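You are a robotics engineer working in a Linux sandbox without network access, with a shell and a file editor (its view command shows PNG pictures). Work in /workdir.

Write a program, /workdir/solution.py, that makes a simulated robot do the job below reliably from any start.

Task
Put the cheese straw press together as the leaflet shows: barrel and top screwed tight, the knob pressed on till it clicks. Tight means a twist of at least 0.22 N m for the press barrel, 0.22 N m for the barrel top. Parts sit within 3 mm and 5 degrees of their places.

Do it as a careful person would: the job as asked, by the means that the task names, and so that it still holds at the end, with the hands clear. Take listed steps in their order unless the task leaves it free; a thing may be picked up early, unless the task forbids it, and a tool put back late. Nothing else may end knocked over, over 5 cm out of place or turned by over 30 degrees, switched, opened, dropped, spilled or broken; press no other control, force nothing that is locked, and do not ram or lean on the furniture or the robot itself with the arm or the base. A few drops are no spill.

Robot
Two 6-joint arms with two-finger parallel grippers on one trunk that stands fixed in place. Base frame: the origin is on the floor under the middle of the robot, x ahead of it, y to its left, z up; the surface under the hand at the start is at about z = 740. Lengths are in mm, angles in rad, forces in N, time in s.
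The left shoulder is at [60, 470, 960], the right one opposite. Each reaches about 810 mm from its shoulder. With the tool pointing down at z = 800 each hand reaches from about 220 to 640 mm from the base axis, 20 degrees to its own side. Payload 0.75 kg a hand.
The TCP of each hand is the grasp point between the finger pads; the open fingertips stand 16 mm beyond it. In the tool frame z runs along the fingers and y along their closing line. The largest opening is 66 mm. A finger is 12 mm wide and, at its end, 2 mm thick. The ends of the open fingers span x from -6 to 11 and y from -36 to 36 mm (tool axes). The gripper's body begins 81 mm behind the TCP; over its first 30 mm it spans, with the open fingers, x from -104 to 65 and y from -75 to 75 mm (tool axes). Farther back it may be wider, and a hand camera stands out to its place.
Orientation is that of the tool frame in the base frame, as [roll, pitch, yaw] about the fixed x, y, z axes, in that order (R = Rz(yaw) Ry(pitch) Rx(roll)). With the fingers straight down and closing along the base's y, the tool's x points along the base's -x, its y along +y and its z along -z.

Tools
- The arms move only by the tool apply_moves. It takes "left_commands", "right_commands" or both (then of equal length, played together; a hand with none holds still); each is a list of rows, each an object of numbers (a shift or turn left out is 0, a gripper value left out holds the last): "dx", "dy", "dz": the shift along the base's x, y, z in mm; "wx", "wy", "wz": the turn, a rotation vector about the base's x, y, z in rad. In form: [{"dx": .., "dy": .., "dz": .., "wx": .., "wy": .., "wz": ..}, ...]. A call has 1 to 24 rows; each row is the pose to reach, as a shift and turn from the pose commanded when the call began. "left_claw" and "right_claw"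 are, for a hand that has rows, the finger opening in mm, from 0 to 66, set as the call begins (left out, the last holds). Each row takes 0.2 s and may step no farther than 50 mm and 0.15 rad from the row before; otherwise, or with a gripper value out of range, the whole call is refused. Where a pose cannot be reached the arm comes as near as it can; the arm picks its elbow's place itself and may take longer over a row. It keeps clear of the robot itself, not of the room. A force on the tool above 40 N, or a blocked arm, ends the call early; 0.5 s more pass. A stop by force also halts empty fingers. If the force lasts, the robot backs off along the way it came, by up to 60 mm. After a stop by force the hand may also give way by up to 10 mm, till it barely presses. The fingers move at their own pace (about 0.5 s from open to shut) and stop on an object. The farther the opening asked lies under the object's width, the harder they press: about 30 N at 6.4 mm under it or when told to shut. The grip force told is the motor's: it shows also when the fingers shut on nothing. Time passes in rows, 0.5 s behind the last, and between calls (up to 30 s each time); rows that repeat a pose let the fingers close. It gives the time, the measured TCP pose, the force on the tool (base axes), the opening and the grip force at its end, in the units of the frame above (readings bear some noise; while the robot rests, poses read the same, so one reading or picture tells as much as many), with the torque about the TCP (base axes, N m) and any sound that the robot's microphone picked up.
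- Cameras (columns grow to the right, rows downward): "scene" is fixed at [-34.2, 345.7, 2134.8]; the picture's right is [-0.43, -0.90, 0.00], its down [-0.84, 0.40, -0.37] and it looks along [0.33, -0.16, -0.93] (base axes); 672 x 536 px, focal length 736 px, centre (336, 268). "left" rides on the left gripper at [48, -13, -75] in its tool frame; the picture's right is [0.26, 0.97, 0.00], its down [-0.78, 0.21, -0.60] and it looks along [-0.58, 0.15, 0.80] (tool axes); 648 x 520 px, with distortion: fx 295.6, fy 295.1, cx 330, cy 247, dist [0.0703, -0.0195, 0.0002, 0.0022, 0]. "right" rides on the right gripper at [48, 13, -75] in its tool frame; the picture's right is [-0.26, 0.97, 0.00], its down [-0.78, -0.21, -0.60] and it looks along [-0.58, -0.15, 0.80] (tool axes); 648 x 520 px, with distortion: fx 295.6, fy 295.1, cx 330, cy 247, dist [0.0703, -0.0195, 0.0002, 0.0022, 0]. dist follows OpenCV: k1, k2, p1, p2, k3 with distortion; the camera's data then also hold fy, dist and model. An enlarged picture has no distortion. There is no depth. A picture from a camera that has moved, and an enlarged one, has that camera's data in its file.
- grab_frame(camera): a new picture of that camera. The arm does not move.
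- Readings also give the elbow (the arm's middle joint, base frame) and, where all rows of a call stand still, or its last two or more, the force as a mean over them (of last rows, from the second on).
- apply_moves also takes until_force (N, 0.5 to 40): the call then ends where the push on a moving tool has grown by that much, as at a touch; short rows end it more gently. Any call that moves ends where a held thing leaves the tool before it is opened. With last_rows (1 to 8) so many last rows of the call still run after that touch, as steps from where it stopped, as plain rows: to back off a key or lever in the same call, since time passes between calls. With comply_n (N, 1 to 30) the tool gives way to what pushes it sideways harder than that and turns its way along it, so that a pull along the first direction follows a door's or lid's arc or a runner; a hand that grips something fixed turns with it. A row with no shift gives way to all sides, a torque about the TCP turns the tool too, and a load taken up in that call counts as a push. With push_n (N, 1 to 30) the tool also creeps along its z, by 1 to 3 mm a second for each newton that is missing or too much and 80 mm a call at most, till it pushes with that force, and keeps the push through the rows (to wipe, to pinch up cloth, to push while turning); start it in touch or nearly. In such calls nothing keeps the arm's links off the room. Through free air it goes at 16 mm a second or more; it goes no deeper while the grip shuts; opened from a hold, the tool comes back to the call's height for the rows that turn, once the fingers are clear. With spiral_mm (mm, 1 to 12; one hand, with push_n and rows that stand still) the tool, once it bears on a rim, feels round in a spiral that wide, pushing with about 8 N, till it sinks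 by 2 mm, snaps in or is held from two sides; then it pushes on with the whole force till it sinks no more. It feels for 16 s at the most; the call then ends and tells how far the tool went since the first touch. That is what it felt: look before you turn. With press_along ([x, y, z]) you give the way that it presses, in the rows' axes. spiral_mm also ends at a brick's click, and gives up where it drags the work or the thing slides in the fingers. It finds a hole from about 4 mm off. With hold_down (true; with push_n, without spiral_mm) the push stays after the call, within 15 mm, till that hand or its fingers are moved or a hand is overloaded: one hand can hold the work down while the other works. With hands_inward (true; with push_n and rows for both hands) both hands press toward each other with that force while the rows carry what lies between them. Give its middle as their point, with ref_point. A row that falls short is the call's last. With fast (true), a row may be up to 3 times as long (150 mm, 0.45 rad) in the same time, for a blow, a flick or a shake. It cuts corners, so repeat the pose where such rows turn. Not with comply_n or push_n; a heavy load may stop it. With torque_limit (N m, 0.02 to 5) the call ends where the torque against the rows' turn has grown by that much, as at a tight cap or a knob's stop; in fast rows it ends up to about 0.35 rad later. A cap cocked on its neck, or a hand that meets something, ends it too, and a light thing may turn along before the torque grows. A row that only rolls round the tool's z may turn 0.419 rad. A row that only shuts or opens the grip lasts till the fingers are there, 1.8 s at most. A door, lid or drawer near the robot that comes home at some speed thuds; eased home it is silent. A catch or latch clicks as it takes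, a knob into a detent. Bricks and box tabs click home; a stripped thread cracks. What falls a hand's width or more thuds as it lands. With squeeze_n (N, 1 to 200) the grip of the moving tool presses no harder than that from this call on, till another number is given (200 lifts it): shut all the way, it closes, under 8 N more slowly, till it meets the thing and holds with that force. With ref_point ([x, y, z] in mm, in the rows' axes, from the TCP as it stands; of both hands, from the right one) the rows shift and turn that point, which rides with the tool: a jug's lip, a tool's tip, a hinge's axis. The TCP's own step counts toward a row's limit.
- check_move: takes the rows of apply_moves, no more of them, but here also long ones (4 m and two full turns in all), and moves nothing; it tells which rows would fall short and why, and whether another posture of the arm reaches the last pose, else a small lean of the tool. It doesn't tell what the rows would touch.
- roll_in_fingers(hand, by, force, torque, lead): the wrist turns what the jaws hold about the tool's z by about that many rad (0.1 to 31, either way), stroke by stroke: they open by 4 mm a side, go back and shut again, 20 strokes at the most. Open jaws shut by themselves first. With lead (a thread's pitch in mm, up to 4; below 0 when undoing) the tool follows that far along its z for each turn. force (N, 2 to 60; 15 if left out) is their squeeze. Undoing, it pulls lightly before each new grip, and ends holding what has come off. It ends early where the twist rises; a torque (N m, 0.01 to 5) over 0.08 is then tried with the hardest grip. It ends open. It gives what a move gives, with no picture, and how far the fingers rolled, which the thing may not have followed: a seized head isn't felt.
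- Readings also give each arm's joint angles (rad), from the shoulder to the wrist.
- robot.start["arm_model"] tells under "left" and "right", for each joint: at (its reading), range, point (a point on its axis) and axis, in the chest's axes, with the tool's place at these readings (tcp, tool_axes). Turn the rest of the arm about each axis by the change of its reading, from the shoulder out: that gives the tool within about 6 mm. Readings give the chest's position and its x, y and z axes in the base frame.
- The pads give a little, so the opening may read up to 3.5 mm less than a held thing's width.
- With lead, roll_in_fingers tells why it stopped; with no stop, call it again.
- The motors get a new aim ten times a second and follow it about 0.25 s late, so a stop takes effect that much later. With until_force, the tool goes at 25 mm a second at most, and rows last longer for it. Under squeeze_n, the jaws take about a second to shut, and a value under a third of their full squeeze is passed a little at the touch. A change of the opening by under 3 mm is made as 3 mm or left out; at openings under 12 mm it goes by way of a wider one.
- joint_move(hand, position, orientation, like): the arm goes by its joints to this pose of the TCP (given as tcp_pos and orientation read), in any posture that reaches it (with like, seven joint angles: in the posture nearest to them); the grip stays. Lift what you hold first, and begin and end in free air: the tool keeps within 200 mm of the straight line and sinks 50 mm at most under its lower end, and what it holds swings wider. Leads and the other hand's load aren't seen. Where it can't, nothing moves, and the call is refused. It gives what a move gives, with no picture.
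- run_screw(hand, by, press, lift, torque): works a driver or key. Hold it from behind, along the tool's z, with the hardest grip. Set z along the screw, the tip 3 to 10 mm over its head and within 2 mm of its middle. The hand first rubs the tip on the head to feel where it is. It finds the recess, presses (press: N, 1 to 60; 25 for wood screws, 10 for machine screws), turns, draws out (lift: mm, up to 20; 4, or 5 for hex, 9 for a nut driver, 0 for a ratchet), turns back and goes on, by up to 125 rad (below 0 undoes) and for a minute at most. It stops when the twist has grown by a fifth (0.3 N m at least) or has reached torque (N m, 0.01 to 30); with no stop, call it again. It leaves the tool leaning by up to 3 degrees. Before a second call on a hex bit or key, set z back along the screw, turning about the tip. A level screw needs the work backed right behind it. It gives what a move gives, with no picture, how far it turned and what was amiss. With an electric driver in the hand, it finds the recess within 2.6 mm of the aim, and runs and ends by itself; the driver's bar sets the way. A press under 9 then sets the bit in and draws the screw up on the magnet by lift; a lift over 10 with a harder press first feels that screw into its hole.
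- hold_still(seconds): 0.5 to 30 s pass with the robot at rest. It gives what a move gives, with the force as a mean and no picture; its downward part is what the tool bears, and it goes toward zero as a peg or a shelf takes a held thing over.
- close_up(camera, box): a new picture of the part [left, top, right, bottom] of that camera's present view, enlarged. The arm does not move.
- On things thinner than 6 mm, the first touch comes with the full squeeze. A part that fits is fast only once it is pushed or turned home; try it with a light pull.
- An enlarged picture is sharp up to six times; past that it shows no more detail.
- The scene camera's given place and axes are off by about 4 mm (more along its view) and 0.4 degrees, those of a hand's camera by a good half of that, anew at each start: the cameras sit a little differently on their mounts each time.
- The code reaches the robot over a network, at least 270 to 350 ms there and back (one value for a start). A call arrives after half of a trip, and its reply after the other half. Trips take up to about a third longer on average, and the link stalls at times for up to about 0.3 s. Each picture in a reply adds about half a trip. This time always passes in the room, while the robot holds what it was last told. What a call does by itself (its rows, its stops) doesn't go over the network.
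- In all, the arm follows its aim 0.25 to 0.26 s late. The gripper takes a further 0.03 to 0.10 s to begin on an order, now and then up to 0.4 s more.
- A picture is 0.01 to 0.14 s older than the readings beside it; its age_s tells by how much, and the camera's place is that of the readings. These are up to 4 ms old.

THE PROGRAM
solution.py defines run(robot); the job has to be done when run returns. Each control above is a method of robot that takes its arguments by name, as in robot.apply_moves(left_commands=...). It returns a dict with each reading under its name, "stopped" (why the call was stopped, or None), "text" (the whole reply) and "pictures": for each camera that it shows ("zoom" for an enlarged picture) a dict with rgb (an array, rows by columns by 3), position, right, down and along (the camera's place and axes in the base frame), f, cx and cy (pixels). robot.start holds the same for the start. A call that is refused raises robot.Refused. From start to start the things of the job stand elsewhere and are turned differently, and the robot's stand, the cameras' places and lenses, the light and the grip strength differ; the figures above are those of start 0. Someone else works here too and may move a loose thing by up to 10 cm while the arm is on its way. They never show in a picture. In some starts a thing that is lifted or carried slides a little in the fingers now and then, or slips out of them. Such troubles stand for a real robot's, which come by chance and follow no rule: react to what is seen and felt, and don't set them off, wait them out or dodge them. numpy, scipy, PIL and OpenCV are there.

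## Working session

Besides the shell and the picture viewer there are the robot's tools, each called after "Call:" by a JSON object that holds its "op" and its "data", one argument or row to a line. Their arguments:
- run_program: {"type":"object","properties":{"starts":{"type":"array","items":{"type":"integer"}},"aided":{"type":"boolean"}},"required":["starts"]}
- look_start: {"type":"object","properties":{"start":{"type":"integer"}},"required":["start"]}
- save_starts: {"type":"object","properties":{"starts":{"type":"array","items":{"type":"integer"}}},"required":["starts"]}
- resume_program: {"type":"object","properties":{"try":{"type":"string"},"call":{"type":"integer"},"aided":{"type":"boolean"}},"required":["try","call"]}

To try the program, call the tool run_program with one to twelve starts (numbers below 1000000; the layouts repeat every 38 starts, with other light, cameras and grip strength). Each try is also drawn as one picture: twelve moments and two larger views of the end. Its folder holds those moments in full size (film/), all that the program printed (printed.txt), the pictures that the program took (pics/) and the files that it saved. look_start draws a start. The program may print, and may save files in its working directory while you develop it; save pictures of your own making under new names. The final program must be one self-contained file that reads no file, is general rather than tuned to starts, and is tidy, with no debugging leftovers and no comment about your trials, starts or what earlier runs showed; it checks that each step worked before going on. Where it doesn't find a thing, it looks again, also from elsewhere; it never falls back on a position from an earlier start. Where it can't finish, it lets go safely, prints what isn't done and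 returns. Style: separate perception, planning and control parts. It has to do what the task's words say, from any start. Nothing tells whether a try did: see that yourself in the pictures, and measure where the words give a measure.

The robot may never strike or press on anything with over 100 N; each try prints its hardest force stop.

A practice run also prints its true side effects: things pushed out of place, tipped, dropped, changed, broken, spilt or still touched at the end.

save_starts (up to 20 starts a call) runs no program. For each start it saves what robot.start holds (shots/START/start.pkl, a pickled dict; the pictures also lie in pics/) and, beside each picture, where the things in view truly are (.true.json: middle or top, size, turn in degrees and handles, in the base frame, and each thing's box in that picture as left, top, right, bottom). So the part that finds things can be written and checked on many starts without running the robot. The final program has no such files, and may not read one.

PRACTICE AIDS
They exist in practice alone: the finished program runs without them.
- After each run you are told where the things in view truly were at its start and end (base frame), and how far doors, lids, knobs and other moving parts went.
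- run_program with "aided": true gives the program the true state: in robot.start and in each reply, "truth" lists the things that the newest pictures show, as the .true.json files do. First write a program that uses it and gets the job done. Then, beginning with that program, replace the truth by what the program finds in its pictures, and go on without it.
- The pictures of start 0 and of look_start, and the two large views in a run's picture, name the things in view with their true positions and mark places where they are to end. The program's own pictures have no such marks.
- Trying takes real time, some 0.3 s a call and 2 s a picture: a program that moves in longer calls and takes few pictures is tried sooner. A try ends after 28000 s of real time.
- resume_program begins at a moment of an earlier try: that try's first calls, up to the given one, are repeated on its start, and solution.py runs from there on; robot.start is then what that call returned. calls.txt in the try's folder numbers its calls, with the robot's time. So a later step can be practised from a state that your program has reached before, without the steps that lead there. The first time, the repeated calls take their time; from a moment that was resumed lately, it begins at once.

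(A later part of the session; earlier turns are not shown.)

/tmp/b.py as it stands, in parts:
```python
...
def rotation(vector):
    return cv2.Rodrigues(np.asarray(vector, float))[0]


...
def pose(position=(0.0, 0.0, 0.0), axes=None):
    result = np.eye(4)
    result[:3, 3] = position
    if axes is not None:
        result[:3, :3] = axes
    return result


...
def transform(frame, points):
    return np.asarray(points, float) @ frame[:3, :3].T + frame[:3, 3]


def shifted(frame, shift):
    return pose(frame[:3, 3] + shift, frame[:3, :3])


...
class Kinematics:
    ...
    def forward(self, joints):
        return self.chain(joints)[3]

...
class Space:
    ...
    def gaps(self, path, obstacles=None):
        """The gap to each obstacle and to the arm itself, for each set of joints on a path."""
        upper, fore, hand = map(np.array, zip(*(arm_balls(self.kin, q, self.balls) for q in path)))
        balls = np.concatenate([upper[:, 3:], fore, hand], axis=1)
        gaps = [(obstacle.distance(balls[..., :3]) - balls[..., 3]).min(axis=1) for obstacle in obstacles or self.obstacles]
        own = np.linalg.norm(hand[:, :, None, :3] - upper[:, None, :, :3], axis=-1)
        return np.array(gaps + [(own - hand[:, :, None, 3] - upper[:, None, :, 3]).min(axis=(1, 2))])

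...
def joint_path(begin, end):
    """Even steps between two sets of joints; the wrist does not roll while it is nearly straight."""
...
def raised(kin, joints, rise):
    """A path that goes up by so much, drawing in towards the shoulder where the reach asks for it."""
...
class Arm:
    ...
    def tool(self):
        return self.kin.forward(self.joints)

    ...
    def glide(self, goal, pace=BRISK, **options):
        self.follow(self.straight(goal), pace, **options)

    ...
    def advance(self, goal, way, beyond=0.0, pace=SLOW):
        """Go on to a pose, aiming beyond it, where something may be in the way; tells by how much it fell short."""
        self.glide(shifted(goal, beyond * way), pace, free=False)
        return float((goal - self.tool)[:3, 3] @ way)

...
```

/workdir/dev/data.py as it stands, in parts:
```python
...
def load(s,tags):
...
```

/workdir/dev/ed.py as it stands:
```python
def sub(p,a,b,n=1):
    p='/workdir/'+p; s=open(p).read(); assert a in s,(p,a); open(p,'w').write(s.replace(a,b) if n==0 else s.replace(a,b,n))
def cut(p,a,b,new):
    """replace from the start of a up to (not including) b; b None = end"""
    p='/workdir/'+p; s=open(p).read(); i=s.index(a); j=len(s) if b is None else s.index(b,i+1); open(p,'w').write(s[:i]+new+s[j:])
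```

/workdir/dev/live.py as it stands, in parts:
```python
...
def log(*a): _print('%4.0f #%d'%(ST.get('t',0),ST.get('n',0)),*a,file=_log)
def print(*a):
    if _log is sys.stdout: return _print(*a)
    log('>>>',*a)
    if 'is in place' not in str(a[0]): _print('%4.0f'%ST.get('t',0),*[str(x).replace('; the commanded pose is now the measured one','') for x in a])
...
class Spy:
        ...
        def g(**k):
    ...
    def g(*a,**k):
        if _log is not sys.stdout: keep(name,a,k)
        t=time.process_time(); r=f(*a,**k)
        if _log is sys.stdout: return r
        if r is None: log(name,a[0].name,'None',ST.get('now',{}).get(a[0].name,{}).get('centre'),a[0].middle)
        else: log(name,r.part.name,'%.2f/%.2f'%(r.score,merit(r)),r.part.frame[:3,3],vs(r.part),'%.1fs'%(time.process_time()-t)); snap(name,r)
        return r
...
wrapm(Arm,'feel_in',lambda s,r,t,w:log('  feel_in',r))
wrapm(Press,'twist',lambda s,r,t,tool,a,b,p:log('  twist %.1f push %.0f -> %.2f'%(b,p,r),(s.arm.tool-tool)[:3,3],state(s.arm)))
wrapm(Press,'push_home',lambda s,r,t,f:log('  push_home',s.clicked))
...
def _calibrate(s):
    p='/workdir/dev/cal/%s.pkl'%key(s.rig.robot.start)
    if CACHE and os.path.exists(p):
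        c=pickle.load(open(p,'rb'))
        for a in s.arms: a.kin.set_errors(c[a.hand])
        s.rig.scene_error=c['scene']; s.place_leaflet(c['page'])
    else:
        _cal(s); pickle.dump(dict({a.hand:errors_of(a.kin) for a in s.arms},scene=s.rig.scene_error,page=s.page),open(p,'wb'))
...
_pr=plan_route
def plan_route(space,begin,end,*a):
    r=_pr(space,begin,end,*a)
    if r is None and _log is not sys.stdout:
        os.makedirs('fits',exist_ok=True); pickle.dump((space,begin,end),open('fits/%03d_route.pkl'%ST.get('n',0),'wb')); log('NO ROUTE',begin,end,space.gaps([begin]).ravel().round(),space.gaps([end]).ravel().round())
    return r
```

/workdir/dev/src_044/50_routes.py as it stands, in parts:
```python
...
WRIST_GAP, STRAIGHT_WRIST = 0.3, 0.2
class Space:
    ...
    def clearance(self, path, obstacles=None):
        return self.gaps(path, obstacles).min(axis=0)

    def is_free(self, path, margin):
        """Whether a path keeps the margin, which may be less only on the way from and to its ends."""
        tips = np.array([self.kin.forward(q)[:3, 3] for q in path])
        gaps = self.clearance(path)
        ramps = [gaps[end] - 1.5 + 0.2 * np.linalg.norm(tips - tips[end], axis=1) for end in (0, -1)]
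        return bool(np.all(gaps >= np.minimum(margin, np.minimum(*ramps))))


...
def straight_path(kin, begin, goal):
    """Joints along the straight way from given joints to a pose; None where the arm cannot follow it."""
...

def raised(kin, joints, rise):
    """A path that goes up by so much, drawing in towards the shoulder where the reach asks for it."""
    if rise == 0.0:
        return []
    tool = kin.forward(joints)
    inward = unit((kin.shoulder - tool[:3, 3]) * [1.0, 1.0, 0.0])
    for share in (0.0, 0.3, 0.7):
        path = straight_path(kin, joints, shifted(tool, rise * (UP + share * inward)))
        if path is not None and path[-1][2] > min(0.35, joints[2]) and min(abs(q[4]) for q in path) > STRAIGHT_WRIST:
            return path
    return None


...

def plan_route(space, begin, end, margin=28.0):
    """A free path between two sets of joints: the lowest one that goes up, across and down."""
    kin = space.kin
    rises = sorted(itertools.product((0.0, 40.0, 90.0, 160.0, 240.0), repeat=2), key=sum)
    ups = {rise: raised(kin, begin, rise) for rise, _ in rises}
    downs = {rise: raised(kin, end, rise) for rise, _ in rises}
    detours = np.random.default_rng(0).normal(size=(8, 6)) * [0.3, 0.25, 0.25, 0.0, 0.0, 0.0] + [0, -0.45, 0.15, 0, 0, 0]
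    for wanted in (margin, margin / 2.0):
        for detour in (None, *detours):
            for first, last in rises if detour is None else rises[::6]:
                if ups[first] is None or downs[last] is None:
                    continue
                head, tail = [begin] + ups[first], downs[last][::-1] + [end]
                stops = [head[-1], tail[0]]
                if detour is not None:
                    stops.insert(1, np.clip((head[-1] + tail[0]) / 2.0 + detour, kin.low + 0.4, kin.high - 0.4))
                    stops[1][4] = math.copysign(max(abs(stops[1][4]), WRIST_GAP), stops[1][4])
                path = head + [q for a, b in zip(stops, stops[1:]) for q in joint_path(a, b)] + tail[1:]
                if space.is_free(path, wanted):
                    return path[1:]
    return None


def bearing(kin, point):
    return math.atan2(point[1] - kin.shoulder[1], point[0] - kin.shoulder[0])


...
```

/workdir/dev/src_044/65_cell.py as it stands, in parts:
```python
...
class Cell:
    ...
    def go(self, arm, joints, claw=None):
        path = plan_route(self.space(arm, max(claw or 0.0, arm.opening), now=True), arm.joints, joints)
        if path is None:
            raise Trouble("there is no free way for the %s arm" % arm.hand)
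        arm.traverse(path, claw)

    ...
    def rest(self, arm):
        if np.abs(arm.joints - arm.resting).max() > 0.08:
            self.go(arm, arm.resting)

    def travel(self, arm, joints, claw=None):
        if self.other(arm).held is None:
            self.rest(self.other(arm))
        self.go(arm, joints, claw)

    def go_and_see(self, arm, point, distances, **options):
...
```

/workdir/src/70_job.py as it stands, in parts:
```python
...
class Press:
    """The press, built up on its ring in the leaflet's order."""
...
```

```bash
cd /workdir && grep -E "NO ROUTE|twist" runs/046_start76/log.txt | cut -c1-250 | tail -32; cat > dev/route1.py <<'EOF'
from live import *
space,b,e=pickle.load(open(sys.argv[1],'rb'))
np.set_printoptions(precision=2)
print(b,e)
for rise in (0,40,90,160,240):
    up=raised(space.kin,b,rise); print(rise,None if up is None else ([b]+up)[-1], None if not up else space.gaps(up).min(axis=1).round())
p=[b]+joint_path(b,e); g=space.gaps(p)
for q,x in zip(p,g.T): print(q,x.argmin(),x.min().round(),space.kin.forward(q)[:3,3].round())
print([type(o).__name__ for o in space.obstacles])
EOF
python dev/route1.py $(ls runs/046_start76/fits/*route.pkl | head -1) | head -32
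```

```text
 313 #144   twist 0.3 push 15 -> 0.03 [-0.9  0.4 -1.2] F [ 4.7 -3.6 14.7] Mz 0.03 op 47.3
 315 #145   twist 0.4 push 15 -> 0.07 [-1.   0.7 -1.5] F [ 2.4 -1.9 12.5] Mz 0.07 op 47.3
 317 #146   twist 0.5 push 15 -> 0.03 [-1.1  0.6 -1.6] F [ 4.  -3.  14.2] Mz 0.03 op 47.3
 319 #147   twist 0.6 push 15 -> 0.02 [-1.2  0.7 -1.9] F [ 3.7 -2.8 14.6] Mz 0.02 op 47.3
 321 #148   twist 0.7 push 15 -> 0.02 [-1.3  0.6 -2. ] F [ 2.1 -2.  14.9] Mz 0.02 op 47.3
 322 #149   twist 0.8 push 15 -> 0.01 [-1.4  0.6 -2. ] F [ 1.4 -1.5 14.7] Mz 0.01 op 47.3
 324 #150   twist 0.9 push 15 -> 0.03 [-1.3  0.6 -2.1] F [ 4.3 -2.9 17.7] Mz 0.03 op 47.3
 326 #151   twist 1.0 push 15 -> 0.05 [-1.3  0.5 -2.1] F [ 1.4 -1.6 12.8] Mz 0.05 op 47.3
 328 #152   twist 1.1 push 15 -> 0.02 [-1.3  0.6 -2.2] F [ 6.  -4.4 17.6] Mz 0.02 op 47.3
 330 #153   twist 1.2 push 15 -> 0.02 [-1.5  0.6 -2.2] F [ 4.5 -3.5 15.8] Mz 0.02 op 47.3
 332 #154   twist 1.3 push 15 -> 0.02 [-1.5  0.6 -2.2] F [ 1.8 -1.9 11.7] Mz 0.02 op 47.3
 334 #155   twist 1.5 push 15 -> 0.02 [-1.6  0.5 -2.3] F [ 3.6 -3.  14.7] Mz 0.02 op 47.3
 336 #156   twist 1.6 push 15 -> 0.04 [-1.6  0.5 -2.4] F [ 3.8 -3.1 15.7] Mz 0.04 op 47.3
 338 #157   twist 1.7 push 15 -> 0.04 [-1.5  0.5 -2.4] F [ 0.8 -1.4 13.3] Mz 0.04 op 47.3
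 340 #158   twist 1.8 push 15 -> 0.01 [-1.6  0.4 -2.5] F [ 0.9 -1.3 14.1] Mz 0.01 op 47.3
 341 #159   twist 1.9 push 15 -> 0.08 [-1.7  0.5 -2.7] F [ 2.7 -2.4 15.8] Mz 0.08 op 47.3
 343 #160   twist 2.0 push 15 -> 0.03 [-1.9  0.7 -2.7] F [ 3.8 -3.7 17.7] Mz 0.03 op 47.3
 345 #161   twist 2.1 push 15 -> 0.08 [-1.8  0.4 -2.7] F [-0.8 -0.1 12. ] Mz 0.08 op 47.3
 347 #162   twist 2.1 push 15 -> 0.00 [-1.8  0.5 -2.8] F [ 5.2 -4.3 19.7] Mz 0.00 op 47.3
 349 #163   twist 2.3 push 15 -> 0.04 [-2.   0.5 -2.8] F [ 0.9 -1.9 12.3] Mz 0.04 op 47.3
 351 #164   twist 2.4 push 15 -> 0.01 [-2.   0.5 -2.9] F [ 1.  -2.  14.2] Mz 0.01 op 47.3
 353 #165   twist 2.5 push 15 -> 0.05 [-2.   0.4 -2.9] F [-0.3 -1.1 12.7] Mz 0.05 op 47.3
 355 #166   twist 2.6 push 15 -> 0.07 [-2.2  0.5 -3.2] F [ 0.8 -2.7 16.1] Mz 0.07 op 47.3
 359 #169   twist 2.7 push 15 -> 0.19 [-2.6  0.8 -3.2] F [ 2.3 -2.8 18.2] Mz 0.14 op 47.3
 405 #191   twist 0.1 push 0 -> 0.45 [0.4 0.  1.7] F [-2.7  1.4 -6. ] Mz 0.38 op 46.7
 426 #202 NO ROUTE [ 1.   1.   1.5  0.  -0.9  0. ] [-0.9 -0.5  1.9  0.   1.6  0. ] [ 28. 702.  76. 272. 276. 241.  18.  65.  77.  47.  31. 442. 118.  63. 120. 101. 210.] [ 320. 1188.  224.  307.  847.  872.  442.  727.  736.  694.  462. 1068.  776.  
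 435 #206 NO ROUTE [ 1.   0.8  1.9  0.  -1.1  0. ] [-0.9 -0.5  1.9  0.   1.6  0. ] [ 34. 760.  43. 272. 321. 296.  24. 122. 132. 110.  13. 503. 175.  94. 148. 138. 206.] [ 320. 1188.  224.  307.  847.  872.  442.  727.  736.  694.  462. 1068.  776.  
 444 #210 NO ROUTE [ 1.   0.6  1.9  0.  -1.   0. ] [-0.9 -0.5  1.9  0.   1.6  0. ] [105. 764.  75. 277. 352. 326.  95. 169. 181. 121.   9. 521. 218. 157. 186. 105. 208.] [ 320. 1188.  224.  307.  847.  872.  442.  727.  736.  694.  462. 1068.  776.  
 483 #225   twist 0.1 push 15 -> -0.02 [-1.   0.4 -1.5] F [ 3.6 -3.2 12.1] Mz -0.02 op 46.7
 488 #228   twist 0.2 push 15 -> 0.16 [-1.4  1.  -2.3] F [ 0.3 -0.1 12.3] Mz 0.10 op 46.7
 527 #248   twist 0.1 push 0 -> 0.20 [ 0.3 -0.4  2.9] F [-1.3  1.1 -3.4] Mz 0.18 op 47.3
 532 #251   twist 0.2 push 0 -> 0.36 [0.4 0.5 2.4] F [ 1.3 -1.1 -1.2] Mz 0.34 op 47.3
[ 1.01  0.96  1.53  0.02 -0.89  0.04] [-0.9  -0.45  1.95  0.    1.55  0.  ]
0 [ 1.01  0.96  1.53  0.02 -0.89  0.04] None
40 [ 1.01  0.86  1.57  0.02 -0.83  0.03] [ 36. 702.  79. 272. 279. 244.  26.  72.  84.  44.  30. 443. 122.  71. 123.  67. 210.]
90 [ 1.01  0.74  1.6   0.03 -0.73  0.03] [ 37. 702.  80. 272. 279. 244.  27.  72.  84.  44.  30. 444. 123.  72. 123.  36. 210.]
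160 [ 1.01  0.59  1.59  0.03 -0.58  0.03] [ 38. 702.  80. 272. 279. 245.  28.  73.  85.  44.  30. 444. 123.  72. 124.  10. 210.]
240 [ 1.01  0.46  1.52  0.03 -0.37  0.03] [ 38. 702.  80. 272. 279. 245.  28.  73.  85.  44.  30. 444. 123.  73. 124.  -3. 210.]
[ 1.01  0.96  1.53  0.02 -0.89  0.04] 6 18.0 [411.  95. 832.]
[ 0.97  0.93  1.54  0.02 -0.84  0.03] 10 12.0 [433.  82. 838.]
[ 0.93  0.9   1.55  0.02 -0.79  0.03] 10 -7.0 [455.  67. 844.]
[ 0.89  0.87  1.56  0.02 -0.73  0.03] 10 -24.0 [476.  50. 850.]
[ 0.85  0.84  1.57  0.02 -0.68  0.03] 10 -36.0 [496.  33. 856.]
[ 0.81  0.81  1.57  0.02 -0.63  0.03] 10 -29.0 [514.  15. 862.]
[ 0.77  0.78  1.58  0.02 -0.58  0.03] 10 -12.0 [532.  -5. 868.]
[ 0.73  0.75  1.59  0.02 -0.53  0.03] 10 7.0 [548. -26. 874.]
[ 0.69  0.72  1.6   0.02 -0.48  0.03] 10 28.0 [564. -47. 879.]
[ 0.65  0.7   1.61  0.02 -0.43  0.03] 10 50.0 [577. -69. 885.]
[ 0.61  0.67  1.62  0.02 -0.38  0.03] 10 72.0 [590. -92. 891.]
[ 0.57  0.64  1.63  0.02 -0.33  0.03] 10 93.0 [ 601. -116.  897.]
[ 0.53  0.61  1.64  0.02 -0.28  0.02] 10 109.0 [ 611. -140.  903.]
[ 0.49  0.58  1.64  0.02 -0.23  0.02] 10 124.0 [ 619. -164.  909.]
[ 0.45  0.55  1.65  0.02 -0.18  0.02] 6 139.0 [ 626. -189.  914.]
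[ 0.41  0.52  1.66  0.02 -0.13  0.02] 6 149.0 [ 631. -214.  920.]
[ 0.37  0.49  1.67  0.02 -0.07  0.02] 6 160.0 [ 635. -240.  926.]
[ 0.33  0.46  1.68  0.02 -0.02  0.02] 6 172.0 [ 637. -265.  931.]
[0.29 0.43 1.69 0.02 0.03 0.02] 6 179.0 [ 638. -290.  937.]
[0.26 0.4  1.7  0.02 0.08 0.02] 0 187.0 [ 637. -315.  943.]
[0.22 0.37 1.71 0.02 0.13 0.02] 0 193.0 [ 635. -340.  948.]
[0.18 0.34 1.71 0.02 0.18 0.02] 0 198.0 [ 631. -364.  954.]
[0.14 0.31 1.72 0.02 0.23 0.02] 0 203.0 [ 626. -388.  959.]
[0.1  0.28 1.73 0.02 0.28 0.02] 0 208.0 [ 620. -412.  965.]
[0.06 0.25 1.74 0.01 0.33 0.02] 16 212.0 [ 612. -435.  970.]
[0.02 0.23 1.75 0.01 0.38 0.02] 16 211.0 [ 603. -457.  975.]
```

```bash
cd /workdir && cat runs/03[0-9]_*/printed.txt runs/04[0-6]_*/printed.txt | grep -o "Trouble with.*\|Stopping.*" | sed 's/Trouble with the [a-z]*: //; s/[0-9]\+/N/g' | cut -c1-110 | sort | uniq -c | sort -rn | head -40; grep -l "no free way" runs/*/printed.txt
```

```text
     14 the left hand was stopped: a row fell short.
     12 the press is not to be seen where it stood.
     10 the right hand cannot get at the barrel.
     10 the left hand was stopped: stopped in row N (left hand): the held thing left the tool.
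      8 there is no free way for the right arm.
      7 there is no way to get at the plunger.
      7 the ring cannot be stood where both hands reach it.
      7 the left hand was stopped: stopped in row N (left hand): the held thing left the tool; the commanded pose is n
      6 there is no way to get at the barrel.
      4 there is no way to get at the ring.
      4 Stopping: the barrel could not be put on.  Not done: barrel, plunger, yoke, top, collar, knob.
      3 the press is not where it stood.
      3 the left hand was stopped: stopped in row N (left hand): the force on the tool passed its limit at N N (the re
      3 the die cannot be found.
      2 Stopping: the top could not be put on.  Not done: top, collar, knob.
      1 the right hand was stopped: stopped in row N (right hand): the held thing left the tool; the commanded pose is
      1 the right hand was stopped: stopped in row N (right hand): the held thing left the tool.
      1 the right hand was stopped: stopped in row N (right hand): the force on the tool passed its limit at N N (the 
      1 the right hand has met something.
      1 the plunger does not stay where it is seen.
      1 the fingers shut to N mm on the yoke.
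      1 the fingers shut to N mm on the barrel.
      1 the die does not sit right.
      1 the barrel does not go in.
      1 Stopping: the top cannot be found.  Not done: ring, die, barrel, plunger, yoke, top, collar, knob.
      1 Stopping: the ring could not be put on.  Not done: ring, die, barrel, plunger, yoke, top, collar, knob.
      1 Stopping: the plunger could not be put on.  Not done: plunger, yoke, top, collar, knob.
      1 Stopping: the collar could not be put on.  Not done: collar, knob.
runs/039_start39/printed.txt
runs/045_start76/printed.txt
runs/046_start76/printed.txt
```

```bash
cd /workdir && cat > /tmp/e2.py <<'EOF'
import sys; sys.path.insert(0,'/workdir/dev')
from ed import *
R='src/50_routes.py'
sub(R,'''def raised(kin, joints, rise):
    """A path that goes up by so much, drawing in towards the shoulder where the reach asks for it."""''','''def raised(kin, joints, rise, slant=0.0):
    """A path that goes up by so much, slanting towards the shoulder, and more so where the reach asks for it."""''')
sub(R,'for share in (0.0, 0.3, 0.7):\n        path = straight_path(kin, joints, shifted(tool, rise * (UP + share * inward)))','for share in (slant, slant + 0.3, slant + 0.7):\n        path = straight_path(kin, joints, shifted(tool, rise * (UP + share * inward)))')
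cut(R,'def plan_route(','def bearing(','''def plan_route(space, begin, end, margin=28.0):
    """A free path between two sets of joints: the lowest one that goes up, across and down."""
    kin, heights = space.kin, (0.0, 40.0, 90.0, 160.0, 240.0)
    rises = sorted(itertools.product(heights, repeat=2), key=sum)
    detours = np.random.default_rng(0).normal(size=(8, 6)) * [0.3, 0.25, 0.25, 0.0, 0.0, 0.0] + [0, -0.45, 0.15, 0, 0, 0]
    for wanted, slant in itertools.product((margin, margin / 2.0), (0.0, 0.8)):
        ups, downs = ({rise: raised(kin, joints, rise, slant) for rise in heights} for joints in (begin, end))
        for detour in (None, *detours):
            for first, last in rises if detour is None else rises[::6]:
                if ups[first] is None or downs[last] is None:
                    continue
                head, tail = [begin] + ups[first], downs[last][::-1] + [end]
                stops = [head[-1], tail[0]]
                if detour is not None:
                    stops.insert(1, np.clip((head[-1] + tail[0]) / 2.0 + detour, kin.low + 0.4, kin.high - 0.4))
                    stops[1][4] = math.copysign(max(abs(stops[1][4]), WRIST_GAP), stops[1][4])
                path = head + [q for a, b in zip(stops, stops[1:]) for q in joint_path(a, b)] + tail[1:]
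                if space.is_free(path, wanted):
                    return path[1:]
    return None


''')
EOF
python /tmp/e2.py; cat > dev/route2.py <<'EOF'
from live import *
import live
np.set_printoptions(precision=2)
for f in sys.argv[1:]:
    space,b,e=pickle.load(open(f,'rb')); t=time.time(); p=live._pr(space,b,e)
    print(f,None if p is None else (len(p),space.clearance(p).min()),time.time()-t)
    if p is None:
      for slant in (0,0.8):
        for rise in (0,40,90,160,240):
            up=raised(space.kin,b,rise,slant); print(rise,None if up is None else ([b]+up)[-1], None if not up else space.gaps(up).min(axis=1).round())
EOF
python dev/route2.py runs/046_start76/fits/*route.pkl
```

```text
runs/046_start76/fits/202_route.pkl None 3.9035279750823975
0 [ 1.01  0.96  1.53  0.02 -0.89  0.04] None
40 [ 1.01  0.86  1.57  0.02 -0.83  0.03] [ 36. 702.  79. 272. 279. 244.  26.  72.  84.  44.  30. 443. 122.  71. 123.  67. 210.]
90 [ 1.01  0.74  1.6   0.03 -0.73  0.03] [ 37. 702.  80. 272. 279. 244.  27.  72.  84.  44.  30. 444. 123.  72. 123.  36. 210.]
160 [ 1.01  0.59  1.59  0.03 -0.58  0.03] [ 38. 702.  80. 272. 279. 245.  28.  73.  85.  44.  30. 444. 123.  72. 124.  10. 210.]
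240 [ 1.01  0.46  1.52  0.03 -0.37  0.03] [ 38. 702.  80. 272. 279. 245.  28.  73.  85.  44.  30. 444. 123.  73. 124.  -3. 210.]
0 [ 1.01  0.96  1.53  0.02 -0.89  0.04] None
40 [ 1.01  0.79  1.73  0.02 -0.92  0.04] [ 35. 706.  72. 272. 281. 247.  25.  74.  85.  50.  31. 448. 125.  71. 124.  87. 210.]
90 [ 1.01  0.58  1.94  0.02 -0.92  0.03] [ 36. 707.  72. 272. 282. 248.  26.  75.  87.  50.  11. 448. 126.  72. 125.  87. 208.]
160 [ 1.01  0.27  2.16  0.03 -0.83  0.03] [ 36. 707.  72. 272. 282. 248.  26.  75.  87.  50.  10. 449. 126.  72. 125.  87. 191.]
240 [ 1.02 -0.1   2.31  0.03 -0.61  0.03] [ 36. 707.  72. 260. 282. 248.  26.  75.  87.  50.  10. 449. 126.  72. 125.  87. 169.]
runs/046_start76/fits/206_route.pkl None 3.900904893875122
0 [ 1.01  0.82  1.86  0.02 -1.09  0.04] None
40 [ 1.01  0.71  1.9   0.02 -1.01  0.04] [ 42. 760.  44. 273. 324. 298.  32. 126. 136. 110.  13. 504. 179. 101. 151. 115. 207.]
90 [ 1.01  0.57  1.93  0.02 -0.9   0.04] [ 43. 760.  45. 273. 324. 298.  33. 126. 137. 110.  13. 504. 179. 101. 152.  92. 208.]
160 [ 1.01  0.4   1.92  0.03 -0.71  0.03] [ 44. 760.  45. 273. 324. 298.  34. 126. 137. 110.  13. 504. 180. 102. 152.  69. 208.]
240 [ 1.02  0.24  1.84  0.03 -0.48  0.03] [ 44. 760.  45. 273. 324. 298.  34. 126. 137. 110.  13. 504. 180. 102. 152.  61. 208.]
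0 [ 1.01  0.82  1.86  0.02 -1.09  0.04] None
40 [ 1.01  0.66  2.04  0.02 -1.09  0.04] [ 41. 765.  40. 273. 326. 302.  31. 129. 140. 115.  -2. 508. 183. 103. 153. 138. 200.]
90 [ 1.01  0.44  2.22  0.02 -1.06  0.04] [ 42. 765.  40. 273. 327. 303.  32. 130. 141. 115.  -2. 509. 184. 104. 154. 138. 182.]
160 [ 1.02  0.1   2.42  0.03 -0.91  0.04] [ 42. 766.  40. 258. 327. 303.  32. 131. 141. 115.  -1. 509. 184. 104. 154. 138. 152.]
240 [ 1.02 -0.34  2.53  0.03 -0.58  0.03] [ 42. 766.  40. 243. 327. 303.  32. 131. 141. 116.  -2. 509. 184. 104. 154. 138. 131.]
runs/046_start76/fits/210_route.pkl None 3.725731134414673
0 [ 1.01  0.61  1.94  0.02 -0.95  0.03] None
40 [ 1.01  0.51  1.95  0.03 -0.86  0.03] [113. 764.  81. 278. 356. 329. 103. 175. 187. 123.   9. 523. 223. 165. 191.  88. 207.]
90 [ 1.02  0.39  1.93  0.03 -0.72  0.03] [114. 764.  81. 278. 356. 330. 104. 176. 188. 123.  10. 524. 224. 166. 192.  73. 207.]
160 [ 1.02  0.25  1.87  0.03 -0.51  0.03] [115. 764.  82. 278. 356. 330. 105. 176. 188. 123.  10. 524. 224. 166. 192.  65. 207.]
240 [ 1.02  0.14  1.73  0.04 -0.27  0.01] [115. 764.  82. 278. 356. 330. 105. 177. 189. 123.  10. 524. 225. 166. 192.  65. 207.]
0 [ 1.01  0.61  1.94  0.02 -0.95  0.03] None
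40 [ 1.01  0.44  2.08  0.03 -0.92  0.03] [112. 768.  78. 278. 358. 333. 102. 178. 190. 127.   3. 528. 226. 166. 192. 106. 197.]
90 [ 1.02  0.22  2.23  0.03 -0.84  0.03] [113. 769.  78. 276. 359. 334. 103. 179. 191. 128.   3. 528. 227. 167. 193. 106. 182.]
160 [ 1.02 -0.12  2.35  0.03 -0.63  0.03] [113. 769.  78. 256. 359. 334. 103. 179. 191. 128.   3. 529. 227. 167. 193. 106. 163.]
240 [ 1.02 -0.49  2.38  0.06 -0.28  0.  ] [113. 769.  78. 243. 359. 334. 103. 179. 191. 129.   3. 529. 228. 167. 193. 106. 158.]
```

```bash
cd /workdir && cp dev/src_044/50_routes.py src/50_routes.py && cat > /tmp/e2.py <<'EOF'
import sys; sys.path.insert(0,'/workdir/dev')
from ed import *
R='src/50_routes.py'
sub(R,'def plan_route(space, begin, end, margin=28.0):','def plan_route(space, begin, end):')
sub(R,'    for wanted in (margin, margin / 2.0):','    for margin, end_margin in ((28.0, 28.0), (14.0, 14.0), (14.0, 6.0)):')
sub(R,'''                path = head + [q for a, b in zip(stops, stops[1:]) for q in joint_path(a, b)] + tail[1:]
                if space.is_free(path, wanted):
                    return path[1:]
''','''                across = [q for a, b in zip(stops, stops[1:]) for q in joint_path(a, b)]
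                margins = np.repeat([end_margin, margin, end_margin], [len(head), len(across), len(tail) - 1])
                if space.is_free(head + across + tail[1:], margins):
                    return head[1:] + across + tail[1:]
''')
sub(R,'''    def is_free(self, path, margin):
        """Whether a path keeps the margin, which may be less only on the way from and to its ends."""''','''    def is_free(self, path, margins):
        """Whether a path keeps its margins, which may be less only on the way from and to its ends."""''')
sub(R,'np.minimum(margin, np.minimum(*ramps))','np.minimum(margins, np.minimum(*ramps))')
C='src/65_cell.py'
sub(C,'''        if self.other(arm).held is None:
            self.rest(self.other(arm))
        self.go(arm, joints, claw)
''','''        """Go to some joints once the other arm has made way, for which it may need room itself."""
        other = self.other(arm)
        if other.held is None:
            try:
                self.rest(other)
            except Trouble:
                self.rest(arm)
                self.rest(other)
        self.go(arm, joints, claw)
''')
EOF
python /tmp/e2.py; python dev/route2.py runs/046_start76/fits/*route.pkl
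```

```text
runs/046_start76/fits/202_route.pkl None 3.1344845294952393Traceback (most recent call last):
  File "/workdir/dev/route2.py", line 10, in <module>
    up=raised(space.kin,b,rise,slant); print(rise,None if up is None else ([b]+up)[-1], None if not up else space.gaps(up).min(axis=1).round())
TypeError: raised() takes 3 positional arguments but 4 were given
```

```bash
cd /workdir && sed -i '/if p is None/,$d' dev/route2.py; python dev/route2.py runs/046_start76/fits/*route.pkl
```

```text
(no output)
```

```bash
cd /workdir && echo "    print(f,None if p is None else (len(p),space.clearance(p).min()),time.time()-t)" >> dev/route2.py; python dev/route2.py runs/046_start76/fits/*route.pkl
```

```text
runs/046_start76/fits/202_route.pkl None 3.167710781097412
runs/046_start76/fits/206_route.pkl (65, np.float64(12.778117545590426)) 2.155268669128418
runs/046_start76/fits/210_route.pkl (58, np.float64(9.537003053979646)) 2.1707041263580322
```

```bash
cd /workdir && python - <<'EOF'
import sys; sys.path.insert(0,'/workdir/dev')
from ed import *
sub('dev/live.py',"log('  twist %.1f push %.0f -> %.2f'%(b,p,r),","log('  twist %.1f push %.0f -> %.2f'%(b,p,r),'cal %.3f nom %.3f'%(-s.arm.torque@s.arm.tool[:3,2],-s.arm.torque@s.arm.nominal.forward(s.arm.joints)[:3,2]),")
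EOF
cat > solution.py <<'EOF'
import sys; sys.path.insert(0,'/workdir/dev')
from live import *
import live
N=int(os.getcwd().split('start')[-1])
if N in (82,83,85):
    _sink=Press.sink
    def sink(s,tool,seat,feel):
        if s.arm.held.name=='die' and not ST.get('cocked'):
            ST['cocked']=1; arm=s.arm
            t=shifted(tool,(seat.let_go+{82:5,83:7,85:4}[N])*UP); p=transform(t,PAD)
            t=pose(p,rotation(t[:3,1]*{82:0.35,83:0.5,85:-0.28}[N]))@shifted(t,-p)
            arm.glide(shifted(t,12*UP)); arm.advance(t,-UP); return True
        return _sink(s,tool,seat,feel)
    Press.sink=sink
    _add=Press.add
    def add(s,part,again):
        _add(s,part,again)
        if part.name=='die': log('END',TR.get('die')); raise SystemExit
    Press.add=add
def run(robot):
    try: live.run(robot)
    except SystemExit: pass
EOF
```

```text
(no output)
```

Call:
{"op": "run_program", "data": {
  "starts": [82,83,85,79,84,87,91],
  "aided": true
}}

```text
start 82: the program ran to its end; ended at 302 s after 131 calls; force stops 0; side effects: none; picture: runs/047_start82/film.png
truly, at the start (base frame, mm): press foot ring middle [496.0, 293.0, 758.0], turned -104.0 degrees; star die middle [440.0, 498.0, 756.0], turned 133.0 degrees; plunger middle [490.0, 191.0, 822.0], turned -107.0 degrees; finger yoke middle [321.0, 659.0, 755.0], turned 7.0 degrees; stop collar middle [534.0, 86.0, 759.0], turned 91.0 degrees; press barrel middle [328.0, 396.0, 795.0], turned -73.0 degrees; barrel top middle [532.0, -36.0, 758.0], turned 45.0 degrees; palm knob middle [385.0, 224.0, 755.0], turned -39.0 degrees; maple board middle [437.0, -9.0, 745.0], turned -90.0 degrees; maple board middle [410.0, 591.0, 745.0], turned -92.0 degrees; leaflet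 middle [745.0, 255.0, 873.0], turned -96.0 degrees
truly, at the end (base frame, mm): press foot ring middle [323.0, 162.0, 758.0], turned -131.0 degrees; star die middle [322.0, 162.0, 759.0], turned 77.0 degrees; plunger middle [490.0, 191.0, 822.0], turned -107.0 degrees; stop collar middle [534.0, 86.0, 759.0], turned 91.0 degrees; press barrel middle [328.0, 396.0, 795.0], turned -73.0 degrees; barrel top middle [532.0, -36.0, 758.0], turned 45.0 degrees; palm knob middle [385.0, 224.0, 755.0], turned -39.0 degrees; maple board middle [437.0, -9.0, 745.0], turned -90.0 degrees; leaflet middle [745.0, 255.0, 873.0], turned -96.0 degrees; maple board middle [410.0, 591.0, 745.0], turned -92.0 degrees

start 83: the program ran to its end; ended at 1762 s after 908 calls; force stops 0; side effects: none; picture: runs/047_start83/film.png
truly, at the start (base frame, mm): press foot ring middle [513.0, 159.0, 758.0], turned -95.0 degrees; star die middle [439.0, 333.0, 746.0], turned 9.0 degrees; plunger middle [616.0, -88.0, 832.0], turned 97.0 degrees; finger yoke middle [541.0, 462.0, 755.0], turned 19.0 degrees; stop collar middle [338.0, -143.0, 759.0], turned 7.0 degrees; press barrel middle [426.0, 637.0, 805.0], turned 30.0 degrees; barrel top middle [615.0, -236.0, 756.0], turned -51.0 degrees; palm knob middle [660.0, 59.0, 755.0], turned -64.0 degrees; maple board middle [478.0, -112.0, 745.0], turned -88.0 degrees
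truly, at the end (base frame, mm): press foot ring middle [434.0, 169.0, 758.0], turned -99.0 degrees; star die middle [434.0, 170.0, 768.0], turned -63.0 degrees; plunger middle [616.0, -88.0, 832.0], turned 97.0 degrees; finger yoke middle [541.0, 462.0, 755.0], turned 19.0 degrees; stop collar middle [338.0, -143.0, 759.0], turned 7.0 degrees; press barrel middle [426.0, 637.0, 805.0], turned 30.0 degrees; barrel top middle [615.0, -236.0, 756.0], turned -51.0 degrees; palm knob middle [660.0, 59.0, 755.0], turned -64.0 degrees; maple board middle [526.0, 526.0, 745.0], turned -90.0 degrees
 290 The die is cocked in the ring; pushing it flat.
 340 The die is cocked in the ring; pushing it flat.
 396 The die is cocked in the ring; pushing it flat.
 440 The die is cocked in the ring; pushing it flat.
 490 Trouble with the die: the die stays cocked in the ring.
 498 The die is cocked in the ring; pushing it flat.
 552 The die is cocked in the ring; pushing it flat.
 607 The die is cocked in the ring; pushing it flat.
 661 The die is cocked in the ring; pushing it flat.
 708 Trouble with the die: the die stays cocked in the ring.
 715 The die is cocked in the ring; pushing it flat.
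 768 The die is cocked in the ring; pushing it flat.
 820 The die is cocked in the ring; pushing it flat.
 868 The die is cocked in the ring; pushing it flat.
 908 Trouble with the die: the die stays cocked in the ring.
 914 The die is cocked in the ring; pushing it flat.
 959 The die is cocked in the ring; pushing it flat.
1008 The die is cocked in the ring; pushing it flat.
1061 The die is cocked in the ring; pushing it flat.
1109 Trouble with the die: the die stays cocked in the ring.
1116 The die is cocked in the ring; pushing it flat.
1164 The die is cocked in the ring; pushing it flat.
1219 The die is cocked in the ring; pushing it flat.
1275 The die is cocked in the ring; pushing it flat.
1326 Trouble with the die: the die stays cocked in the ring.
1333 The die is cocked in the ring; pushing it flat.
1381 The die is cocked in the ring; pushing it flat.
1437 The die is cocked in the ring; pushing it flat.
1478 The die is cocked in the ring; pushing it flat.
1535 Trouble with the die: the die stays cocked in the ring.
1542 The die is cocked in the ring; pushing it flat.
1596 The die is cocked in the ring; pushing it flat.
1650 The die is cocked in the ring; pushing it flat.
1704 The die is cocked in the ring; pushing it flat.
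1752 Trouble with the die: the die stays cocked in the ring.
1752 Stopping: the die could not be put on.  Not done: die, barrel, plunger, yoke, top, collar, knob.
1762 cpu 31 calls 908 MB 237

start 85: the program ran to its end; ended at 279 s after 118 calls; force stops 0; side effects: none; picture: runs/047_start85/film.png
truly, at the start (base frame, mm): press foot ring middle [476.0, 105.0, 758.0], turned -84.0 degrees; star die middle [589.0, 375.0, 756.0], turned -62.0 degrees; plunger middle [558.0, 92.0, 822.0], turned -70.0 degrees; finger yoke middle [435.0, 609.0, 753.0], turned 144.0 degrees; stop collar middle [394.0, 61.0, 749.0], turned 72.0 degrees; press barrel middle [331.0, 253.0, 795.0], turned 42.0 degrees; barrel top middle [316.0, -240.0, 758.0], turned 149.0 degrees; palm knob middle [491.0, -265.0, 765.0], turned -30.0 degrees; maple board middle [452.0, -148.0, 745.0], turned -99.0 degrees
truly, at the end (base frame, mm): press foot ring middle [431.0, 123.0, 758.0], turned -72.0 degrees; star die middle [431.0, 122.0, 759.0], turned -94.0 degrees; plunger middle [558.0, 92.0, 822.0], turned -70.0 degrees; finger yoke middle [435.0, 609.0, 753.0], turned 144.0 degrees; stop collar middle [394.0, 61.0, 749.0], turned 72.0 degrees; press barrel middle [331.0, 253.0, 795.0], turned 42.0 degrees; barrel top middle [316.0, -240.0, 758.0], turned 149.0 degrees; palm knob middle [491.0, -265.0, 765.0], turned -30.0 degrees; maple board middle [452.0, -148.0, 745.0], turned -99.0 degrees; leaflet middle [775.0, 113.0, 873.0], turned -92.0 degrees; maple board middle [454.0, 474.0, 745.0], turned -84.0 degrees

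start 79: the program ran to its end; ended at 1663 s after 805 calls; force stops 0; side effects: none; picture: runs/047_start79/film.png
truly, at the start (base frame, mm): press foot ring middle [410.0, 214.0, 758.0], turned -87.0 degrees; star die middle [452.0, 340.0, 746.0], turned -46.0 degrees; plunger middle [516.0, -204.0, 832.0], turned -146.0 degrees; finger yoke middle [316.0, 519.0, 755.0], turned 105.0 degrees; stop collar middle [471.0, 72.0, 749.0], turned -86.0 degrees; press barrel middle [487.0, 549.0, 805.0], turned 168.0 degrees; barrel top middle [291.0, 23.0, 757.0], turned 165.0 degrees; palm knob middle [452.0, -215.0, 765.0], turned -9.0 degrees; maple board middle [404.0, -112.0, 745.0], turned -92.0 degrees
truly, at the end (base frame, mm): press foot ring middle [392.0, 188.0, 758.0], turned -173.0 degrees; plunger middle [392.0, 188.0, 837.0], turned -103.0 degrees; finger yoke middle [392.0, 188.0, 858.0], turned 141.0 degrees; stop collar middle [391.0, 188.0, 889.0], turned -111.0 degrees; press barrel middle [392.0, 188.0, 820.0], turned 29.0 degrees; barrel top middle [392.0, 188.0, 871.0], turned -146.0 degrees; palm knob middle [392.0, 188.0, 923.0], turned 73.0 degrees; maple board middle [385.0, 518.0, 745.0], turned -89.0 degrees
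 130 The die is cocked in the ring; pushing it flat.
 194 The die is cocked in the ring; pushing it flat.
 254 The die is cocked in the ring; pushing it flat.
 314 The die is cocked in the ring; pushing it flat.
 371 Trouble with the die: the die stays cocked in the ring.
 378 The die is cocked in the ring; pushing it flat.
 432 The die is cocked in the ring; pushing it flat.
 488 The die is cocked in the ring; pushing it flat.
 549 The die is cocked in the ring; pushing it flat.
 613 Trouble with the die: the die stays cocked in the ring.
 984 The barrel is tight at 0.36 N m.
1159 Trouble with the top: the left hand was stopped: stopped in row 6 (left hand): the held thing left the tool.
1479 The top is tight at 0.36 N m.
1658 The press is put together.
1663 cpu 33 calls 805 MB 236

start 84: the program ran to its end; ended at 1564 s after 790 calls; force stops 0; side effects: none; picture: runs/047_start84/film.png
truly, at the start (base frame, mm): press foot ring middle [446.0, 182.0, 758.0], turned -113.0 degrees; star die middle [311.0, 81.0, 746.0], turned -104.0 degrees; plunger middle [416.0, 105.0, 772.0], turned -6.0 degrees; stop collar middle [531.0, 113.0, 749.0], turned -157.0 degrees; press barrel middle [324.0, 397.0, 805.0], turned -34.0 degrees; barrel top middle [553.0, -32.0, 754.0], turned 77.0 degrees; palm knob middle [332.0, -224.0, 765.0], turned 53.0 degrees; maple board middle [415.0, -141.0, 745.0], turned -107.0 degrees; maple board middle [437.0, 417.0, 745.0], turned -104.0 degrees
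truly, at the end (base frame, mm): press foot ring middle [430.0, 181.0, 758.0], turned -156.0 degrees; star die middle [431.0, 180.0, 759.0], turned -126.0 degrees; plunger middle [430.0, 181.0, 837.0], turned 44.0 degrees; finger yoke middle [430.0, 182.0, 858.0], turned 142.0 degrees; stop collar middle [430.0, 181.0, 889.0], turned 129.0 degrees; press barrel middle [430.0, 181.0, 820.0], turned -106.0 degrees; barrel top middle [430.0, 181.0, 871.0], turned 147.0 degrees; palm knob middle [430.0, 181.0, 923.0], turned 101.0 degrees; maple board middle [437.0, 417.0, 745.0], turned -104.0 degrees
 134 The die is cocked in the ring; pushing it flat.
 200 The die is cocked in the ring; pushing it flat.
 258 The die is cocked in the ring; pushing it flat.
 316 The die is cocked in the ring; pushing it flat.
 368 Trouble with the die: the die stays cocked in the ring.
 375 The die is cocked in the ring; pushing it flat.
 428 The die is cocked in the ring; pushing it flat.
 480 The die is cocked in the ring; pushing it flat.
 536 The die is cocked in the ring; pushing it flat.
 584 Trouble with the die: the die stays cocked in the ring.
 940 The barrel is tight at 0.41 N m.
1377 The top is tight at 0.34 N m.
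1559 The press is put together.
1564 cpu 32 calls 790 MB 233

start 87: the program ran to its end; ended at 1413 s after 671 calls; force stops 0; side effects: none; picture: runs/047_start87/film.png
truly, at the start (base frame, mm): press foot ring middle [496.0, 71.0, 758.0], turned -120.0 degrees; star die middle [406.0, 198.0, 751.0], turned -127.0 degrees; plunger middle [714.0, -249.0, 753.0], turned 85.0 degrees; finger yoke middle [338.0, 302.0, 755.0], turned -31.0 degrees; stop collar middle [347.0, -129.0, 759.0], turned 137.0 degrees; press barrel middle [642.0, 350.0, 766.0], turned -92.0 degrees; barrel top middle [431.0, -46.0, 755.0], turned 12.0 degrees; palm knob middle [416.0, -321.0, 755.0], turned 165.0 degrees; maple board middle [447.0, -187.0, 745.0], turned -96.0 degrees; maple board middle [427.0, 349.0, 745.0], turned -81.0 degrees
truly, at the end (base frame, mm): press foot ring middle [397.0, 110.0, 758.0], turned 112.0 degrees; plunger middle [397.0, 111.0, 837.0], turned -172.0 degrees; finger yoke middle [397.0, 110.0, 858.0], turned -25.0 degrees; stop collar middle [397.0, 110.0, 889.0], turned 130.0 degrees; press barrel middle [397.0, 110.0, 820.0], turned 148.0 degrees; barrel top middle [397.0, 110.0, 871.0], turned 118.0 degrees; palm knob middle [397.0, 111.0, 923.0], turned 164.0 degrees; maple board middle [427.0, 350.0, 745.0], turned -81.0 degrees
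 106 Trouble with the die: the left hand was stopped: stopped in row 6 (left hand): the held thing left the tool.
 250 Trouble with the barrel: the left hand was stopped: stopped in row 9 (left hand): the held thing left the tool.
 670 The barrel is tight at 0.44 N m.
 934 Trouble with the top: the left hand was stopped: stopped in row 6 (left hand): the held thing left the tool.
1210 The top is tight at 0.35 N m.
1407 The press is put together.
1413 cpu 45 calls 671 MB 233

start 91: the program ran to its end; ended at 1320 s after 645 calls; force stops 0; side effects: none; picture: runs/047_start91/film.png
truly, at the start (base frame, mm): press foot ring middle [452.0, 58.0, 758.0], turned -103.0 degrees; star die middle [283.0, 311.0, 756.0], turned 4.0 degrees; plunger middle [430.0, -168.0, 832.0], turned 124.0 degrees; finger yoke middle [393.0, 436.0, 755.0], turned 148.0 degrees; stop collar middle [408.0, -51.0, 749.0], turned -19.0 degrees; press barrel middle [275.0, 168.0, 766.0], turned 169.0 degrees; barrel top middle [615.0, 113.0, 748.0], turned 110.0 degrees; palm knob middle [609.0, -140.0, 765.0], turned -86.0 degrees; maple board middle [483.0, -221.0, 745.0], turned -85.0 degrees; maple board middle [426.0, 340.0, 745.0], turned -98.0 degrees
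truly, at the end (base frame, mm): press foot ring middle [390.0, 161.0, 758.0], turned -154.0 degrees; star die middle [390.0, 162.0, 759.0], turned -60.0 degrees; plunger middle [390.0, 162.0, 837.0], turned 166.0 degrees; finger yoke middle [390.0, 162.0, 858.0], turned 160.0 degrees; stop collar middle [390.0, 162.0, 889.0], turned -2.0 degrees; press barrel middle [390.0, 161.0, 820.0], turned -72.0 degrees; barrel top middle [390.0, 161.0, 871.0], turned -161.0 degrees; palm knob middle [390.0, 162.0, 923.0], turned -36.0 degrees; maple board middle [426.0, 340.0, 745.0], turned -98.0 degrees
 136 The die is cocked in the ring; pushing it flat.
 194 The die is cocked in the ring; pushing it flat.
 255 The die is cocked in the ring; pushing it flat.
 652 The barrel is tight at 0.44 N m.
1117 The top is tight at 0.38 N m.
1314 The press is put together.
1320 cpu 34 calls 645 MB 232
```

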